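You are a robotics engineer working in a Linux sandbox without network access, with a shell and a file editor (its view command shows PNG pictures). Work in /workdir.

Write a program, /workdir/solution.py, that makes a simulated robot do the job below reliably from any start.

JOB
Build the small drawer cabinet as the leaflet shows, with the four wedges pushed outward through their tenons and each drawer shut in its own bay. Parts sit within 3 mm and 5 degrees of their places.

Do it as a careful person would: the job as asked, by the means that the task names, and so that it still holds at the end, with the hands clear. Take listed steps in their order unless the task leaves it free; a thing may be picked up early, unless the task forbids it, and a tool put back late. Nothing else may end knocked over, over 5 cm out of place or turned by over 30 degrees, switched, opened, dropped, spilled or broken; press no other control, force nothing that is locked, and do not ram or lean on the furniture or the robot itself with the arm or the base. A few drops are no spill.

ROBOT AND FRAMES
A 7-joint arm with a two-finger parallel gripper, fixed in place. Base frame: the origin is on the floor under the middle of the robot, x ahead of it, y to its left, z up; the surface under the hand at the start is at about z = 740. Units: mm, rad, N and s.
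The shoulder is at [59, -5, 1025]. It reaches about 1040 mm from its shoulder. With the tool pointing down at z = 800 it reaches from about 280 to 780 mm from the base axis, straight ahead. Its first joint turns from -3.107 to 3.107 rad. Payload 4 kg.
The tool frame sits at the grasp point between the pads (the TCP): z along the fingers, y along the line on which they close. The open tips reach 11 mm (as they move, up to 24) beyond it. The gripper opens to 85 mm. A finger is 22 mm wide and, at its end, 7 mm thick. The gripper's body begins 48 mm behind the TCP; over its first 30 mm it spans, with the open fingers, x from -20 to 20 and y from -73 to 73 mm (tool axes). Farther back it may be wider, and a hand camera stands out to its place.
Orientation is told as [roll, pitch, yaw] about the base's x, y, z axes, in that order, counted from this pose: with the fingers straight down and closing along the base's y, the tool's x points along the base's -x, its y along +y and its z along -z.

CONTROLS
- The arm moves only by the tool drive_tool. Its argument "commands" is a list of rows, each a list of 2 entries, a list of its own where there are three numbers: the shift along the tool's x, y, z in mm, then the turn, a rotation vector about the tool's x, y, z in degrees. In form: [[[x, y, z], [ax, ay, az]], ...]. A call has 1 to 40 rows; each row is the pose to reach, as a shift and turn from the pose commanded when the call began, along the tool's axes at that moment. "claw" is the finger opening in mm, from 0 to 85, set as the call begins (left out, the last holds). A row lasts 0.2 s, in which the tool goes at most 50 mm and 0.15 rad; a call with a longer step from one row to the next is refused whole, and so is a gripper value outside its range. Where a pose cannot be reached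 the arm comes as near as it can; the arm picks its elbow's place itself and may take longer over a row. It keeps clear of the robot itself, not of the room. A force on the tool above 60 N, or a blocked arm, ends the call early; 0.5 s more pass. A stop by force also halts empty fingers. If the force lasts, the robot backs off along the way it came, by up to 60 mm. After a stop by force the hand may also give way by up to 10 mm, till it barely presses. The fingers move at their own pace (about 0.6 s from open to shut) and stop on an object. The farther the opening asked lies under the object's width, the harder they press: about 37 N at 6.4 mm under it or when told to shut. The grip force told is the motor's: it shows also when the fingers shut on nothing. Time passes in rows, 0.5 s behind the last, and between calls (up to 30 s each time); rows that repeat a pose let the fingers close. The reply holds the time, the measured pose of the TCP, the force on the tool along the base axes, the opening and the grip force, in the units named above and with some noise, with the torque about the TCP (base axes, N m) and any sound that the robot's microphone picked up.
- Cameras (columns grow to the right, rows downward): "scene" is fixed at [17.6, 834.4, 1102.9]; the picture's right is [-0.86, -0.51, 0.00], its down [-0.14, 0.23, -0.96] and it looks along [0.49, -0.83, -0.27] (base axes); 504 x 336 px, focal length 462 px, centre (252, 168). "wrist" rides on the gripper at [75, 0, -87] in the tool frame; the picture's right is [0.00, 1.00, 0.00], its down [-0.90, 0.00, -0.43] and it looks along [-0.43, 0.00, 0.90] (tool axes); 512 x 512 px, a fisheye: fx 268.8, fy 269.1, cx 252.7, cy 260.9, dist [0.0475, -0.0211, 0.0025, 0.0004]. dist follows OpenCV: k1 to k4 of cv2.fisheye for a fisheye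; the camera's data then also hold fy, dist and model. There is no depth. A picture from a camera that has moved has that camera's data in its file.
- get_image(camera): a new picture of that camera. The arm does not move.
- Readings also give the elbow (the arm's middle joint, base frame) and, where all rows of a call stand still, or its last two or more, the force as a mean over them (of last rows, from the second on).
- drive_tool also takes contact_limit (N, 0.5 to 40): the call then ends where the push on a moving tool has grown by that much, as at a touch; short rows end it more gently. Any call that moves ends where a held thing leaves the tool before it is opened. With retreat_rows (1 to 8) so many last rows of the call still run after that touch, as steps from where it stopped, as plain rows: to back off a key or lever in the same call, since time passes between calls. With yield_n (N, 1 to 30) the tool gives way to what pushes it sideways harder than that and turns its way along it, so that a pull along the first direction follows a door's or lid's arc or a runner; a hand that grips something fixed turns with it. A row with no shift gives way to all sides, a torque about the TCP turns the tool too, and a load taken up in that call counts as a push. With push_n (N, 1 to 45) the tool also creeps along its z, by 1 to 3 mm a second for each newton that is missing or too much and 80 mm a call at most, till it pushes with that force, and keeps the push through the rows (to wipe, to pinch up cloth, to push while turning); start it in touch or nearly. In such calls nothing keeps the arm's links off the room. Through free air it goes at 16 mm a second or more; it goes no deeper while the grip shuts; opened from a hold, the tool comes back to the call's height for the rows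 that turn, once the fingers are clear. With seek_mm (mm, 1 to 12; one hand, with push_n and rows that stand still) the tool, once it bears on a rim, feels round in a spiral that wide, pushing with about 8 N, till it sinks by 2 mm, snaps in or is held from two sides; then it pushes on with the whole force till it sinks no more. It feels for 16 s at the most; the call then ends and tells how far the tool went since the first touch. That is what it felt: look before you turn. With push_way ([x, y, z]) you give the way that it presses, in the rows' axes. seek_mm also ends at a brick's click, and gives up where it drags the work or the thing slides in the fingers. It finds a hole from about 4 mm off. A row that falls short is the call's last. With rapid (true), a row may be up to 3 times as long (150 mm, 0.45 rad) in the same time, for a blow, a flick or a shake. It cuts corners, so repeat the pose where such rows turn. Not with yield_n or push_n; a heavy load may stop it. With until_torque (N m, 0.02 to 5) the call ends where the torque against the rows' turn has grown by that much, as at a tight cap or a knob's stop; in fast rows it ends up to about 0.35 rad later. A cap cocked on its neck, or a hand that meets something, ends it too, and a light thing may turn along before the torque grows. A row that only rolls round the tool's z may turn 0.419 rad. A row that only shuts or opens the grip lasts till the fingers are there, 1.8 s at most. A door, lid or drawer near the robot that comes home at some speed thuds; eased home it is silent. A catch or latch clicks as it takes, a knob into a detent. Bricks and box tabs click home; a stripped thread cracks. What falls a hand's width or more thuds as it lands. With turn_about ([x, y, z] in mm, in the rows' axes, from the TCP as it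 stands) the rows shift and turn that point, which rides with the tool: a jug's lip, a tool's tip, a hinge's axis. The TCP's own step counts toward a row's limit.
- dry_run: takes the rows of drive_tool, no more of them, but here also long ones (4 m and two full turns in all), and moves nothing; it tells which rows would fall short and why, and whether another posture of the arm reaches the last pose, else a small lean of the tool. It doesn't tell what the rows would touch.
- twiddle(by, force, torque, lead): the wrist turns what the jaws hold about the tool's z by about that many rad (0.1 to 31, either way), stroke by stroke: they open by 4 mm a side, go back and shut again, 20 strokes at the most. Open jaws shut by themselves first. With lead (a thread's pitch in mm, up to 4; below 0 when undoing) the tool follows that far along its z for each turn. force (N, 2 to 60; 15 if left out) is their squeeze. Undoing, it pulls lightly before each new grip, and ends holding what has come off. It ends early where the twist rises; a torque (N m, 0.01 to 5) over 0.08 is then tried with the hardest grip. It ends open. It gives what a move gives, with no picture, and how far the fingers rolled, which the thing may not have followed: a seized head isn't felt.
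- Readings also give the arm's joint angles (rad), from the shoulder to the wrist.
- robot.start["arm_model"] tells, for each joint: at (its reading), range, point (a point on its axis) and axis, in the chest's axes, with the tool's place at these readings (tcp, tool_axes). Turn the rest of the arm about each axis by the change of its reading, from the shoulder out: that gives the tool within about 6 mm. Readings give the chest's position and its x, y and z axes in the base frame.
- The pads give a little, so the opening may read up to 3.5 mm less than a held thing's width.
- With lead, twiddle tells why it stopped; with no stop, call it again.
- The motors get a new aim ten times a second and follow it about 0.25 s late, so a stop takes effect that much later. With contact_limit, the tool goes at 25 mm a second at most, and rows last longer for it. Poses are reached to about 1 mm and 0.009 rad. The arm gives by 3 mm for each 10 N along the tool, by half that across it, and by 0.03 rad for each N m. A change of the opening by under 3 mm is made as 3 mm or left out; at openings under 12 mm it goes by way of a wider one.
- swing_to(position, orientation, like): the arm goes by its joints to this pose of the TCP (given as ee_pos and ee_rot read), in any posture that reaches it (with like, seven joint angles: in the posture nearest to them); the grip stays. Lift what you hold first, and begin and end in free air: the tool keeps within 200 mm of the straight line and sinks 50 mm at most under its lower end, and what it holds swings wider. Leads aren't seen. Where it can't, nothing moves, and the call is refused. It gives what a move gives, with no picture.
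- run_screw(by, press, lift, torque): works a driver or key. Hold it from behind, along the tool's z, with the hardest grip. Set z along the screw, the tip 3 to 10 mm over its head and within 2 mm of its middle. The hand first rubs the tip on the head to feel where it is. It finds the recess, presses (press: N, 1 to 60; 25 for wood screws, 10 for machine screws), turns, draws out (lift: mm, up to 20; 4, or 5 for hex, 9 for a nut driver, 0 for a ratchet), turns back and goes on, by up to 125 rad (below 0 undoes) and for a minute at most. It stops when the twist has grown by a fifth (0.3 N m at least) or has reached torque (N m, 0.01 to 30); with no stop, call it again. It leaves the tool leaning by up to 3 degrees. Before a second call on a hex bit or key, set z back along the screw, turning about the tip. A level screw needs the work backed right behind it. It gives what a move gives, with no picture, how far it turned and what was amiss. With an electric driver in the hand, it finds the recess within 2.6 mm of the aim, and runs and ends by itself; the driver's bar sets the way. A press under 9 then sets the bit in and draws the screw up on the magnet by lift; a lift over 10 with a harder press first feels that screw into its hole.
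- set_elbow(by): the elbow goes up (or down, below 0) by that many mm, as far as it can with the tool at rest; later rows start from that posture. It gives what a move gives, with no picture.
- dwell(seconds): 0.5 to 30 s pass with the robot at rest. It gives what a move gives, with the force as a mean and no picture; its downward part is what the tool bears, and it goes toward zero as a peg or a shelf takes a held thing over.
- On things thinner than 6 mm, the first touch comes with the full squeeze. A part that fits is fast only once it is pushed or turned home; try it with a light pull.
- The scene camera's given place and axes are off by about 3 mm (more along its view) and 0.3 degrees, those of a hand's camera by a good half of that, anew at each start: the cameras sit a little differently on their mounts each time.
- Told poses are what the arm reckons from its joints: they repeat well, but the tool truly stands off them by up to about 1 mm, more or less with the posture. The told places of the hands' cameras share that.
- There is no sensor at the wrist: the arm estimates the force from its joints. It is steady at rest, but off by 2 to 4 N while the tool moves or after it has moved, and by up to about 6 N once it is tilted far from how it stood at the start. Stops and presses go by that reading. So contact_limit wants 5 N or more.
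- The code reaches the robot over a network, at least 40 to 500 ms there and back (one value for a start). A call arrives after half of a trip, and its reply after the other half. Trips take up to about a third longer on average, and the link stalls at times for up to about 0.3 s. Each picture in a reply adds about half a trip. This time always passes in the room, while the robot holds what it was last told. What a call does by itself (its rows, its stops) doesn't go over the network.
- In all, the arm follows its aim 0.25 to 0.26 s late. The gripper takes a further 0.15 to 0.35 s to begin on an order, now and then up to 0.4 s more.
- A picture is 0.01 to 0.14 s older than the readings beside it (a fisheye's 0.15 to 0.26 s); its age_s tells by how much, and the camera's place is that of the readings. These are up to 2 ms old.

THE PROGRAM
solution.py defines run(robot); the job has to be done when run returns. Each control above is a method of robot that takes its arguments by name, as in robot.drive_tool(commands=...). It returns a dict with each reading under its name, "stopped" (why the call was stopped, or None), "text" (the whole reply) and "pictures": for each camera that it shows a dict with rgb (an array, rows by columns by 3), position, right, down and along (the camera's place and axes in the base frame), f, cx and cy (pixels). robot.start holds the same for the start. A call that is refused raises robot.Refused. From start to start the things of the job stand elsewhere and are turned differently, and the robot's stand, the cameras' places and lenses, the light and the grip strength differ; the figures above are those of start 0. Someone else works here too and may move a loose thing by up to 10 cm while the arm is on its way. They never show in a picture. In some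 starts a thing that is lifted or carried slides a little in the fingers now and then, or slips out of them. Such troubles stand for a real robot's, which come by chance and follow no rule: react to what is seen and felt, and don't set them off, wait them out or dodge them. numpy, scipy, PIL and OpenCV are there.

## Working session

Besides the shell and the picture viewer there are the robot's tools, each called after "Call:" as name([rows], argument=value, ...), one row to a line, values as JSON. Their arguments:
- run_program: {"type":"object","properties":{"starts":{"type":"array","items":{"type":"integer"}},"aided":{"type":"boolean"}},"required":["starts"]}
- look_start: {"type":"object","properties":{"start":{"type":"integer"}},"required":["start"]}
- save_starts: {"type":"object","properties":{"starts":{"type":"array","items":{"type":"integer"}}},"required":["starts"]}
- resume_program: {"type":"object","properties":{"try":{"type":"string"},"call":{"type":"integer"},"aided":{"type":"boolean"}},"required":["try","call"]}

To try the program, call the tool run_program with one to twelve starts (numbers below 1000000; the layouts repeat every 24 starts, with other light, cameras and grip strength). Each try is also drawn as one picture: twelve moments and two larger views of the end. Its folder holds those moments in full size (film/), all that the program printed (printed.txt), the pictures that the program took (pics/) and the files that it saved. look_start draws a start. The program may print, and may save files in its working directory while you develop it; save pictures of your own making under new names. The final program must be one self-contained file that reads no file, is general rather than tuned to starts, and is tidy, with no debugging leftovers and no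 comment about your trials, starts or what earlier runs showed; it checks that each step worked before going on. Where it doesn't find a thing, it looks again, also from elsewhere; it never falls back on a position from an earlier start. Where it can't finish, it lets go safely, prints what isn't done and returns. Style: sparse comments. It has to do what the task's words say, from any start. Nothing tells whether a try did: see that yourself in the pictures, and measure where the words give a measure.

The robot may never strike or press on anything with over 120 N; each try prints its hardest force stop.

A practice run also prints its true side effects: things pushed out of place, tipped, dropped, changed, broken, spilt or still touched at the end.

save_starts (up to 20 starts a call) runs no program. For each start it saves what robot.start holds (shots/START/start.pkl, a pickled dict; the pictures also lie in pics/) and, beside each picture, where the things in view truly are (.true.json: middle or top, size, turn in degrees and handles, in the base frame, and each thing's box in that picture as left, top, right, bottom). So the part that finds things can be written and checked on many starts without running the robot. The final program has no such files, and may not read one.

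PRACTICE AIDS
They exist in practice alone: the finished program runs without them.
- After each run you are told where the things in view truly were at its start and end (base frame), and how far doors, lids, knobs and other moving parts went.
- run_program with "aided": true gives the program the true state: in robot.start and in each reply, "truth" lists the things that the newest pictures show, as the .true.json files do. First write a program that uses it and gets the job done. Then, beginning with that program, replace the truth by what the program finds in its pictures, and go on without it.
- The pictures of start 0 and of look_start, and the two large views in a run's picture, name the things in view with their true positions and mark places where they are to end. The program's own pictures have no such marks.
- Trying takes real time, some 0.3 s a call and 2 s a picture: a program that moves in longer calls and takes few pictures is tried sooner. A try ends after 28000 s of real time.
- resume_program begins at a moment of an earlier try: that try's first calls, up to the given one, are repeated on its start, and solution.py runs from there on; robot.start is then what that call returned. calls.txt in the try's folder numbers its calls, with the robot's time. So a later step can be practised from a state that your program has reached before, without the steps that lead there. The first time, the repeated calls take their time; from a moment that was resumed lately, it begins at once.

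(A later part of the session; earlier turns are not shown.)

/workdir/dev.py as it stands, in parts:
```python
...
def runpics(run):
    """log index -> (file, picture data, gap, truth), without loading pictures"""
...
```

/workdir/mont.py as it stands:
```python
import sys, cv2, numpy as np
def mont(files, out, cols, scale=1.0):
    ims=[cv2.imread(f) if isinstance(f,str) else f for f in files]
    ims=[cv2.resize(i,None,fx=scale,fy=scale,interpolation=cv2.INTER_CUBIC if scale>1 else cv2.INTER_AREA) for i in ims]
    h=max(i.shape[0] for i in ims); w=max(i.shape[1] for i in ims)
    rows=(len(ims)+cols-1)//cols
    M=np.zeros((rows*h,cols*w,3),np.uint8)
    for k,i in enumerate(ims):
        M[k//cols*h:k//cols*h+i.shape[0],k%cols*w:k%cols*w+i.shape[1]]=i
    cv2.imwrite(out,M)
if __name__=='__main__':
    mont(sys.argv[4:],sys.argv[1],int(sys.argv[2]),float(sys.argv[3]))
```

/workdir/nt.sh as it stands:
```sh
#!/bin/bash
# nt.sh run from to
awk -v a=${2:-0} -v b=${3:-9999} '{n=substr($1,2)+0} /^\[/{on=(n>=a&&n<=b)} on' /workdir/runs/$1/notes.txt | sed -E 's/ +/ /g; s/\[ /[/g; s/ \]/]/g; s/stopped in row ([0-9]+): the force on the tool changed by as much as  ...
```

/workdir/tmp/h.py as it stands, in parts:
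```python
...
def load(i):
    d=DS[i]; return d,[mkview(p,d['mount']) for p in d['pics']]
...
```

```bash
cd /workdir && W=190 ./nt.sh 027_start7 0 62 | grep -v "find \|elbow" | head -60; ./r - <<'E'
from dev import *
V,L=runpics('027_start7'); last=None
for k in sorted(V):
    if k>70: break
    for t in V[k][3] or []:
        if t['name']=='cabinet plinth' and (t['centre'],t['yaw'])!=last: last=(t['centre'],t['yaw']); print(k,last)
E
```

```text
[4 7] calibrated 0.93 [0.37 1.97 -1.27 0.03 -0.02 -0.16]
[18 27] follow plinth 0.95 336 [-0.83 0.51 0.21 0 0 0.03] err [-0.7 -0.5 -1.4] -0 t0
[18 27] inspect plinth 0.95 0.18 err [-0.7 -0.5 -1.4] -0 t0
[18 27] height 738.5586373476073
[26 43] left side [-117 0 24 0 0 0.] err [-0.6 -0.1 0.5] -0 t0
[26 43] right side [-67 0 24 0 0 0.] err [-0.2 -0.4 0.5] -0 t0
[26 43] back [295 73 6 0 0 0.] err [-0.8 0 -0.5] -0 t0
[26 43] divider [-15 0 10 0 0 0.] err [-0.5 -0.2 -0.5] -0 t0
[26 43] divider [29 0 10 0 0 0.] err [-0.4 -0.4 -0.5] -0 t0
[26 43] divider [73 0 10 0 0 0.] err [-0.3 -0.5 -0.5] -0 t0
[26 43] divider [117 0 10 0 0 0.] err [-0.2 -0.6 -0.5] -0 t0
[26 43] plinth [306.14 -89.29 0 0 0 -174.] err [-0.7 -0.5 0.] -0 t0
[26 43] top [599.84 110.43 0 0 0 171.68] err [-1.9 0.8 0.] 180 t0
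[26 43] shelf [587.94 -147.27 0 0 0 -1.55] err [-1.6 1.1 0.5] -1 t0
[26 43] shelf [577.96 -30.26 0 0 0 -4.18] err [-1.9 0.9 0.5] -0 t0
[26 43] blue drawer [-172.97 -164.96 0 0 0 -64.47] err [-0.4 0.6 0.] 0 t0
[26 43] red drawer [97.54 203.72 0 0 0 162.09] err [-1.7 -0.2 0.] 0 t0
[26 43] yellow drawer [59.76 -121.65 0 0 0 3.25] err [-1.1 -0 0.] 0 t0
[26 43] wedge [64.15 -204.3 0 0 0 87.32] err [0.9 -0.6 0.] 0 t0
[26 43] wedge [125.42 -134.37 0 0 0 -147.75] true?
[26 43] wedge [426.82 3.01 0 0 0 -79.29] true?
[26 43] wedge [-190.49 -218.46 0 0 0 -73.16] true?
[28 49] follow wedge 0.61 68 [-0.55 0.35 0 0 0 -0.76] err [0.2 -0.7 0.] -0 t0
[28 49] inspect wedge 0.62 0.22 err [0.2 -0.7 0.] -0 t0
[30 52] follow wedge 0.59 68 [-0.23 1.93 0 0 0 -1.33] err [-0.5 -1.5 0.] -0 t0
[30 52] inspect wedge 0.59 0.23 err [-0.5 -1.5 0.] -0 t0
[32 56] follow wedge 0.68 68 [-0.02 0.06 0 0 0 1.26] err [-0.1 0.3 0.] 1 t0
[32 56] follow plinth 0.72 262 [-1.37 -1.19 0 0 0 -0.09] err [1.1 -0.5 0.] -0 t0
[32 56] inspect wedge 0.69 0.28 err [-0.1 0.3 0.] 1 t0
[34 63] follow wedge 0.48 33 [-8.14 0.1 0 0 0 5.42] true?
[39 74] follow wedge 0.09 68 [9 -3.82 0 0 0 3.58] true?
[42 80] TROUBLE (gone) wedge
[44 82] locate wedge 4 [(0.24, 0.24, 0.3, 0, 0), (0.09, 0.26, -0.1, 0, 0), (-0.06, 0.25, -0.6, 0, 0), (-0.08, 0.24, -0.6, 0, 0)]
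[46 88] locate wedge 2 [(-0.09, 0.27, -0.9, 0, 0), (-0.13, 0.23, -0.9, 0, 0)]
[54 100] locate wedge 4 [(0.05, 0.44, -0.9, 0, 0), (0.04, 0.41, -0.9, 0, 0), (0.03, 0.28, -0.5, 0, 0), (-0.06, 0.31, -0.9, 0, 0)]
[62 110] locate wedge 4 [(1.06, 0.75, 0.9, 0, 0), (0.94, 0.62, 0.9, 0, 0), (0.41, 0.3, 0.8, 0, 0), (0.12, 0.31, -0.2, 0, 0)]
4 ([301.0, 314.0, 752.0], 141.0)
```

```bash
cd /workdir && W=170 ./nt.sh 027_start7 62 135 | grep -v "find \|elbow\|follow wedge\|inspect wedge" | head -42; python3 - <<'E'
import json,glob
o=[]
for s in range(24):
    for f in glob.glob(f'/workdir/shots/{s}/**/*scene*.true.json',recursive=True):
        t=json.load(open(f)); t=t if isinstance(t,list) else list(t.values())[0]
        o+=[(s,x.get('yaw',x.get('turn'))) for x in t if 'plinth' in x['name']]
print(o)
E
```

```text
[62 110] locate wedge 4 [(1.06, 0.75, 0.9, 0, 0), (0.94, 0.62, 0.9, 0, 0), (0.41, 0.3, 0.8, 0, 0), (0.12, 0.31, -0.2, 0, 0)]
[66 116] locate wedge 4 [(0.87, 0.63, 0.7, 0, 0), (0.71, 0.49, 0.8, 0, 0), (0.3, 0.29, 0.3, 0, 0), (0.26, 0.24, 0.3, 0, 0)]
[66 116] examine [(0.87, 0.63, 0.7, [200.0, 278.0, 740.0, 0.0, 0.0, -118.0]), (0.71, 0.49, 0.8, [198.0, 278.0, 740.0, 0.0, 0.0, 63.0])] err [-0.4 -0.5 0.] 0 t0
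[68 119] follow plinth 0.61 336 [1.62 0.67 0 0 0 0.12] err [-0.6 0 0.] 0 t0
[68 119] inspect plinth 0.61 0.17 err [-0.6 0 0.] 0 t0
[68 119] CHECKPOINT 0 calls 67
[70 126] follow plinth 0.71 266 [-2.06 -0.77 0 0 0 -0.12] err [1.5 -0.7 0.] -0 t0
[70 126] fetch wedge [427.18 3.15 0 0 0 -78.06] [435 105 0 0 0 0.] [451.22 293.14 763.41 -2.15 -0.] 48
[74 139] gripped wedge gap 48.0 off [-0.3 0.44 0.71 -0 -0.34 -0.09] F [-0.3 2.4 -0.2]
[78 148] held wedge 0.43 0.48 64 [0.01 0.42 -0 0.01 -0 -0.01] [-0 -0.4 0 -0.03 0 -0.01] err [-0.1 -0.2 0.3] 0 t0 nominal err [-0.4 -0.5 0.3] 0 t0
[84 161] follow right side 0.6 65 [0.19 -0.58 -0.02 0.14 -0.04 -0.14] err [-0.7 -1.1 0.5] -0 t0
[84 161] == right side [99.1 639.83 936.41 2.35 -0.] 80 0
[87 167] follow right side 0.64 260 [-0.89 -0.24 -0.14 -0.14 0.11 0.24] err [-1.2 -0.6 0.3] 0 t0
[89 172] gripped right side gap 66.0 off [0.33 0.02 0.77 0.17 0.11 -0.02] F [1.6 0.6 1.3]
[92 181] held right side 0.76 0.76 305 [1.16 0.42 -1.23 0.15 -0.18 0.01] [1.21 0.46 -1.6 0.16 -0.13 0.01] err [-0.9 0.3 -1.3] 0 t0 nominal err [-0.1 -0.1 -0.] 0 t0
[92 181] cabinet 0.86 0.86 262 [2.22 1.05 -0.24 0.02] [2.39 1.11 0.03] err [-0.9 -0.1 -0.2] -0 t0
[94 183] held right side 0.75 0.76 305 [1.15 0.39 -1.24 0.14 -0.17 0.01] [1.17 0.43 -1.56 0.15 -0.12 0.01] err [-0.5 -0.1 -1.1] -0 t0 nominal err [0.3 -0.5 0.1] -0 t0
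[94 183] cabinet 0.89 0.89 253 [2.15 1.24 -0.2 0.01] [2.26 1.3 0.01] err [-1 -0.3 -0.2] -0 t0
[95 184] ready right side [0.29 -0.45 0.1 -0.03 -0.29 0.04] F [-0.3 1.8 1.4]
[97 188] held right side 0.76 0.77 289 [0.86 0.4 -1.16 0.15 -0.08 0.] [0.88 0.44 -1.48 0.16 -0.03 0.] err [-0.7 -0.3 -1.] -0 t0 nominal err [-0 -0.7 0.2] -0 t0
[97 188] cabinet 0.78 0.8 229 [1.87 1.35 -0.26 0.02] [2.14 1.42 0.02] err [-0.8 -0.5 -0.3] -0 t0
[97 188] pushed True F [0.2 -0.2 4.6] missing [0.31 0.22 -0.96] lean [-0.73 0.49 0.01] err [-0.7 -0.3 -1.] -0 t0
[101 195] overlook 0.92 279 [2.63 0.61 0.04] err [-0.9 0.5 0.] -0 t0
[101 195] seated right side 0.49 0.49 388 [-0.89 0.76 -0.31 0.28 0.06 0.01] [-0.86 1.16 -1.49 0.24 0.08 0.1] err [-1.4 0.7 0.5] -0 t0
[101 195] CHECKPOINT 1 calls 100
[103 200] follow left side 0.65 151 [-0.79 -0.29 -0.07 0.11 0.01 0.14] err [-1.4 0.2 0.4] 0 t0
[103 200] follow blue drawer 0.14 218 [3.17 0.59 0 0 0 4.58] true?
[103 200] moved blue drawer [-0.66 72.6 0 0 0 -170.83]
[103 200] == left side [64.62 674.89 938 -0.78 -0.17] 80 0
[105 207] follow left side 0.74 296 [0.52 -0.49 -0.21 -0.18 0.09 0.11] err [-1.1 -0.4 0.2] 0 t0
[105 207] TROUBLE something has been moved ['build', 'take']
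[107 210] follow blue drawer 0.62 167 [-1.41 -1.34 0 0 0 -0.56] err [13.7 -3.8 0.] -180 t0
[107 210] inspect blue drawer 0.68 0.26 err [-1.8 -0.8 0.] 0 t0
[109 215] overlook 0.72 695 [-0.81 0.02 0.04] err [-0.3 -0 0.] -0 t0
[111 220] follow left side 0.64 159 [0.5 -0.09 -0.08 0.06 -0.06 -0.22] err [-1 -0.9 0.1] 0 t0
[111 220] == left side [65.23 673.93 937.7 -0.79 -0.18] 80 0
[113 227] follow left side 0.75 294 [-0.55 0.22 -0.2 -0.03 0.07 0.06] err [-1.1 -0.4 -0.1] 0 t0
[115 232] gripped left side gap 66.0 off [0.07 0.01 -0.32 0.05 0.08 0.07] F [-0.4 1.2 0.8]
[119 242] DROP left side [241 555 1014.] gap 0.0
[119 242] stop test: the held thing left the tool off 217.6 74.3 [0.9 2.1 1.] [1.13 0.81 -0.14 0.76 -0.04 1.69 -0.92]
[119 242] TROUBLE the arm was stopped on its way ['build', 'put_in', 'go', 'reach']
[133 258] locate left side 25 [(0.53, 0.36, 0.7, 90, 30), (0.46, 0.3, 0.7, 90, 30), (0.43, 0.31, 0.5, 90, 30), (0.41, 0.5, 1.0, 90, 6), (0.4, 0.51, 1.0, 90, 6)]Traceback (most recent call last):
  File "<stdin>", line 6, in <module>
TypeError: 'float' object is not iterable
```

```bash
cd /workdir && W=200 ./nt.sh 027_start7 205 275 | grep -v "find \|elbow\|follow wedge\|inspect wedge\|locate" | head -42; ls -d runs/*_start7 runs/*_start31 runs/*_start4 runs/*_start28; grep -h "^\[[0-9 ]*\] plinth \[" runs/01[6-9]*/notes.txt runs/02*/notes.txt | awk '{for(i=1;i<=NF;i++) if($i=="err") printf "%s ", $(i-1)}' | tr -d ']' | fold -w 200
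```

```text
[207 432] examine [(0.9, 0.74, 0.8, [379.0, 579.0, 745.0, -71.0, 90.0, -116.0]), (0.88, 0.71, 0.8, [379.0, 579.0, 745.0, -30.0, -90.0, 165.0])] err [-0.3 -0.9 -1.2] 135 t90
[211 458] examine [(0.92, 0.74, 0.8, [379.0, 580.0, 745.0, -36.0, 90.0, -82.0]), (0.91, 0.71, 0.8, [379.0, 579.0, 745.0, -76.0, -90.0, -149.0])] err [-0.3 -0.7 -1.2] 169 t90
[213 478] examine [(0.95, 0.77, 0.8, [379.0, 579.0, 745.0, -69.0, 90.0, -114.0]), (0.92, 0.73, 0.8, [379.0, 579.0, 745.0, 76.0, -90.0, 59.0])] err [-0.2 -0.9 -1.3] 137 t90
[213 478] == left side [504.15 453.48 759.32 2.35 0.96] 80 0
[213 478] no route [504.22 453.54 799.32 -179.77 -54.95 134.69] [1.16 1.15 0.42 0.58 -0.08 1.64 1.04]
[217 514] follow left side 0.83 186 [-0 -0.24 -0.23 0.03 0 -0.] err [-0.6 -1 -1.3] 137 t90
[217 514] follow red drawer 0.69 218 [-3.19 -0.8 0 0 0 -0.46] err [0.5 -2.8 0.] -0 t0
[219 518] gripped left side gap 66.0 off [0.01 -0.03 -0.13 -0.03 -0.06 -0.34] F [-1.1 2.2 -1.2]
[222 533] held left side 0.69 0.7 183 [0.69 0.66 -1.36 0.18 -0.18 0.06] [0.79 0.66 -1.46 0.18 -0.19 0.06] err [-1.4 0.3 -1.] 180 t0 nominal err [-0.9 0.4 0.3] 180 t0
[222 533] cabinet 0.77 0.78 133 [-0.25 0.06 -0.2 -0.18] [-0.3 0.04 -0.29] err [0.1 -0.2 -0.2] -0 t0
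[224 534] held left side 0.68 0.68 183 [0.68 0.65 -1.35 0.19 -0.16 0.06] [0.75 0.66 -1.45 0.2 -0.14 0.06] err [-1.3 0.4 -0.7] 180 t0 nominal err [-0.7 0.4 0.7] 180 t0
[224 534] cabinet 0.74 0.75 142 [-0.49 -0.06 -0.15 -0.16] [-0.57 -0.08 -0.24] err [0.4 -0.2 -0.2] -0 t0
[225 536] ready left side [-0.04 -0.25 -0.25 -0.15 -0.17 0.12] F [0.1 0.8 0.7]
[227 539] held left side 0.66 0.7 167 [1.63 0.6 -1.28 0.17 -0.45 0.05] [2.1 0.6 -1.44 0.18 -0.65 0.06] err [-1.2 0.5 -1.] 180 t1 nominal err [-0.2 0.1 0.3] 180 t1
[227 539] cabinet 0.67 0.67 194 [-0.44 0.04 -0.21 -0.16] [-0.53 0.07 -0.24] err [0.3 -0.3 -0.2] -0 t0
[227 539] pushed True F [-1.5 1.6 2.6] missing [-0.71 -0.31 -0.89] lean [-0.78 -0.12 0.05] err [-1.2 0.5 -1.] 180 t1
[232 548] overlook 0.76 669 [-0.2 0.35 -0.08] err [-0.1 -0.4 0.] -0 t0
[232 548] seated left side 0.58 0.58 265 [-0.14 0.42 -0.06 0.26 0.14 -0.33] [-0.1 0.46 0.03 0.27 0.12 -0.36] err [-0.6 0.4 0.5] 180 t0
[232 548] CHECKPOINT 2 calls 231
[234 552] follow back 0.61 170 [1.37 0.11 -0.01 0.23 0.12 -0.03] err [0.2 -1.2 -0.5] -0 t0
[234 552] == back [428.77 413.9 867.39 -0.79 -0.26] 22 0
[236 558] follow back 0.85 52 [-0.71 0.01 -0 -0.31 -0.01 0.02] err [-0 -0.4 -0.5] -0 t0
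[238 565] gripped back gap 6.0 off [-0.22 -0.05 0.15 0.21 0.04 -0.16] F [-0.9 -0.7 -1.7]
[241 568] held back 0.61 0.44 88 [-1.4 -0.19 0 -0.13 -0 -0.02] [0 -0.17 0 -0.1 -0 0.] err [-0.6 0.4 -0.5] -0 t0 nominal err [0.4 -0.6 -0.5] -0 t0
[244 580] held back 0.55 0.37 88 [-1.56 -0.04 0 -0.03 0 -0.01] [-0 -0.01 0 -0.02 -0 -0.05] err [-1 0.3 -0.4] -0 t0 nominal err [-2.3 1.2 -0.4] -0 t0
[244 580] cabinet 0.57 0.58 512 [1.04 0.84 -0.21 -0.04] [1.25 0.95 -0.03] err [-1.5 -0.4 -0.2] -0 t0
[246 582] held back 0.47 0.37 88 [-1.45 -0.06 -0 -0.06 -0 -0.] [-0 0.05 -0 -0.01 -0 0.02] err [-0.7 0.1 -0.4] 0 t2 nominal err [-1.8 1 -0.4] 0 t2
[246 582] cabinet 0.54 0.54 492 [0.52 0.68 -0.23 -0.08] [0.57 0.74 -0.11] err [-1 -0.6 -0.2] -0 t0
[246 582] foot 1 0.0 18.6 18.6 -2.5 0.25 2.5 0.25
[247 584] ready back [-0.06 -0.35 0.23 -0.16 0.1 -0.33] F [-0.1 1.4 -1.7]
[249 588] held back 0.22 0.22 80 [-0.19 -0.29 0 -0.12 -0 -0.02] [0 -0.3 0 -0.1 -0 -0.04] err [-3.4 2.2 -2.5] -0 t6 nominal err [-3.6 2.2 -2.5] -0 t6
[249 588] cabinet 0.45 0.46 455 [0.25 0.96 -0.15 -0.12] [0.28 1.16 -0.26] err [-0.9 -1 -0.2] -0 t0
[249 588] pushed True F [0.7 1.5 0.5] missing [-0.67 -0.54 -1.11] lean [0.05 0.39 -0.06] err [-3.6 2.2 -2.5] -0 t6
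[252 593] TROUBLE the back has turned in the fingers ['build', 'put_in', 'enter']
[255 610] held back 0.24 0.23 88 [-0.7 0.08 0 0.12 -0 0.04] [0 -0.05 -0 0.07 -0 0.02] err [1 -1.9 -2.9] 0 t5 nominal err [1.6 -2.4 -2.9] 0 t5
runs/010_start4
runs/010_start7
runs/011_start7
runs/012_start28
runs/012_start31
runs/022_start7
runs/025_start4
runs/025_start7
runs/026_start4
runs/027_start4
runs/027_start7
0.63 0.02 -15.65 7.11 0.65 2.88 -1.04 -15.69 -1.59 0.69 -0.03 0.64 -2.12 -15.65 0.74 -0.03 0.05 -15.67 7.11 -174.16 -1.68   -5.77  2.68 -1.95 1.93 0.62 13.89 2.31 0.01 -0.32 -176.97 2.63 -2.27 -2.04 0
.64 13.84 0.16 -0.34 -0.05 0.64 2.88 -0.94 0.07 -1.16 -15.68 7.15 -174.07 -1.64 0.91 173.13 -0.03  0.07 -1.15 173.12  7.23  -1.66 0.66 
```

```bash
cd /workdir && W=170 ./nt.sh 027_start1 148 186 | grep -v "find \|elbow\|follow wedge\|inspect wedge\|locate" | head -24; echo ----; W=190 ./nt.sh 027_start5 136 172 | grep -v "find \|elbow\|locate" | head; echo ----;  W=190 ./nt.sh 027_start8 612 700 | grep -v "find \|elbow\|locate" | head -24
```

```text
[148 302] held back 0.62 0.55 80 [0.7 -0.35 0 -0.22 0 0.02] [-0 -0.3 0 -0.19 0 0.03] err [0.2 -0.9 -0.4] -0 t0 nominal err [-0.2 -0.4 -0.4] -0 t0
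[148 302] cabinet 0.66 0.66 449 [1.55 0.34 0.12 0.08] [1.68 0.36 0.1] err [0.5 -0 0.1] -0 t0
[148 302] pushed True F [-1.2 -1.1 -0.2] missing [0.9 -0.63 1.03] lean [-0.22 -0.24 0.] err [0.2 -0.9 -0.4] -0 t0
[150 309] held back 0.56 0.55 24 [0 0.14 -0 -0.02 0 -0.01] [0 0.14 -0 -0.02 0 -0.01] err [0.2 0.6 -0.9] -0 t0 nominal err [0.1 0.5 -0.9] -0 t0
[150 309] cabinet 0.32 0.64 210 [1.09 0.12 -0.2 0.11] [2.18 0.98 0.38] err [-0 0.1 -0.2] -0 t0
[150 309] pushed True F [-1.5 -0.6 1.7] missing [1.71 -0.63 -0.8] lean [-0.06 0.97 -0.18] err [0.2 0.6 -0.9] -0 t0
[154 317] overlook 0.61 885 [-1.33 -0.75 -0.34] err [-0.1 0.4 0.] -0 t0
[154 317] seated back 0.47 0.58 128 [-0.19 0.38 -0.21 0.27 0.14 -0.13] [-0.43 -1.02 4.38 -0.99 -0 -0.03] err [-0.3 -0.1 -0.5] -0 t0
[154 317] CHECKPOINT 3 calls 153
[157 324] follow divider 0.78 56 [-0.81 0.71 0.01 0.02 -0.05 0.1] err [0.7 1.7 -0.5] -0 t0
[157 324] == bottom divider [463.17 319.09 794.84 -2.36 0.47] 22 180
[160 329] follow divider 0.82 56 [0.65 -0.12 -0.01 0.01 0.04 -0.11] err [1.1 1.1 -0.5] -0 t0
[160 329] follow yellow drawer 0.84 218 [0.76 2.21 0 0 0 -0.01] 
[162 334] gripped divider gap 8.8 off [0.12 -0.34 0.21 -0.12 -0.04 -0.22] F [-0.7 1 1.2]
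[166 342] DROP divider [464 319 1033.] gap 0.0
[166 342] stop test: the held thing left the tool off 261.1 179.2 [-1.4 -0.7 0.2] [0.45 0.69 -0.5 0.99 0.3 1.7 3.06]
[166 342] TROUBLE the arm was stopped on its way ['build', 'put_in', 'go', 'reach']
----
[140 328] examine [(1.04, 0.76, 0.9, [478.0, 205.0, 745.0, -69.0, -90.0, 0.0]), (0.98, 0.7, 0.9, [474.0, 217.0, 745.0, 77.0, 90.0, 0.0])] err [0.2 -0.2 0.] -7 t90
[142 339] examine [(1.01, 0.71, 0.9, [478.0, 205.0, 745.0, -69.0, -90.0, 0.0]), (0.96, 0.65, 0.9, [475.0, 217.0, 745.0, 77.0, 90.0, 0.0])] err [0.2 -0.1 0.] -7 t90
[144 353] examine [(1.02, 0.71, 0.9, [478.0, 205.0, 745.0, -69.0, -90.0, 0.0]), (0.95, 0.65, 0.9, [475.0, 217.0, 745.0, 77.0, 90.0, 0.0])] err [0.2 -0.1 0.] -7 t90
[146 364] overlook 0.63 996 [-0.92 0.4 -0.] err [-0.3 1 0.] 0 t0
[146 364] follow wedge 0.59 84 [-0 0.72 0 0 0 2.29] err [0.5 1.5 0.] -175 t0
[146 364] fetch wedge [256.66 -141.09 5 -23.83 -90 0.] [381.5 -138.94 5 120 -90 0.] [466.29 208.34 765.98 -2.77 -0.] 14
[148 375] follow wedge 0.92 40 [0 0.05 0.44 0.62 0 0.] err [0 0.3 0.] -7 t90
[148 375] follow wedge 0.66 84 [0.88 -0.58 0 0 0 0.28] err [0 0.9 0.] 0 t0
[148 375] follow wedge 0.53 60 [-0.19 0.54 0 0 0 -6.32] err [0.5 2.1 0.] 178 t0
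[148 375] follow wedge 0.73 84 [-0.15 -0.74 0 0 0 -0.37] err [0.4 1.5 0.] 1 t0
----
[616 1153] examine [(0.86, 0.66, 0.9, [244.0, 443.0, 780.0, 180.0, 0.0, -75.0]), (0.8, 0.51, 0.9, [244.0, 443.0, 740.0, 0.0, 0.0, 106.0])] 
[618 1166] examine [(0.88, 0.68, 0.9, [245.0, 443.0, 780.0, 180.0, 0.0, 105.0]), (0.86, 0.66, 0.9, [244.0, 443.0, 780.0, 180.0, 0.0, -74.0])] 
[621 1191] examine [(0.88, 0.68, 0.9, [245.0, 443.0, 780.0, 180.0, 0.0, 105.0]), (0.73, 0.52, 0.9, [244.0, 443.0, 780.0, 180.0, 0.0, -75.0])] 
[624 1215] overlook 0.54 1102 [0.34 0.76 0.13] err [0.8 -1 0.] -0 t0
[624 1215] fetch red drawer [-74.88 -137.05 39.52 179.5 0.11 150.51] [-175 -112.32 39 -90 0 -30.] [240.52 442.05 773.78 -2.87 -0.48] 58
[627 1229] follow red drawer 0.61 135 [-0.07 1.72 -0 0 0 0.02] 
[629 1234] gripped red drawer gap 58.5 off [-0.22 -0.05 0.45 0.01 -0.24 0.16] F [0.9 0.5 0.6]
[634 1248] stop touch row 6 off 14.6 0.2 [-0.5 -0.6 0.3] [1.42 1.22 -0.69 1.7 -1.4 -1.7 0.4]
[634 1248] TROUBLE (early) 14.61372270407162
[638 1260] follow yellow drawer 0.67 198 [-1.29 -1.8 0 0 0 -0.09] 
[642 1266] TROUBLE something lies where the red drawer was to go ['build', 'choose', 'fetch', 'carry']
[670 1301] examine [(0.91, 0.73, 0.9, [245.0, 443.0, 780.0, 180.0, 0.0, -74.0]), (0.82, 0.54, 0.8, [245.0, 443.0, 740.0, 0.0, 0.0, 106.0])] 
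[672 1316] overlook 0.57 1210 [0.72 -0.78 -0.02] err [1.1 -2 0.] -0 t0
[672 1316] fetch red drawer [-74.87 -138.13 40 180 0 -29.2] [-175 -112.32 39 -90 0 -30.] [249.7 444.06 774.31 0.27 -0.47] 58
[674 1323] follow red drawer 0.84 135 [0.08 -0.47 0 0 0 -0.26] 
[676 1328] gripped red drawer gap 58.5 off [0.34 -0.48 -0.17 -0.27 0.01 -0.08] F [0.3 -0.6 2.8]
[677 1330] no route [197.78 533.24 829.57 180 -63 14.93] [1.11 0.89 0.25 1.3 -0.47 1.4 -0.44]
[679 1349] TROUBLE the arm finds no way ['build', 'choose', 'fetch', 'carry', 'set_down', 'go']
```

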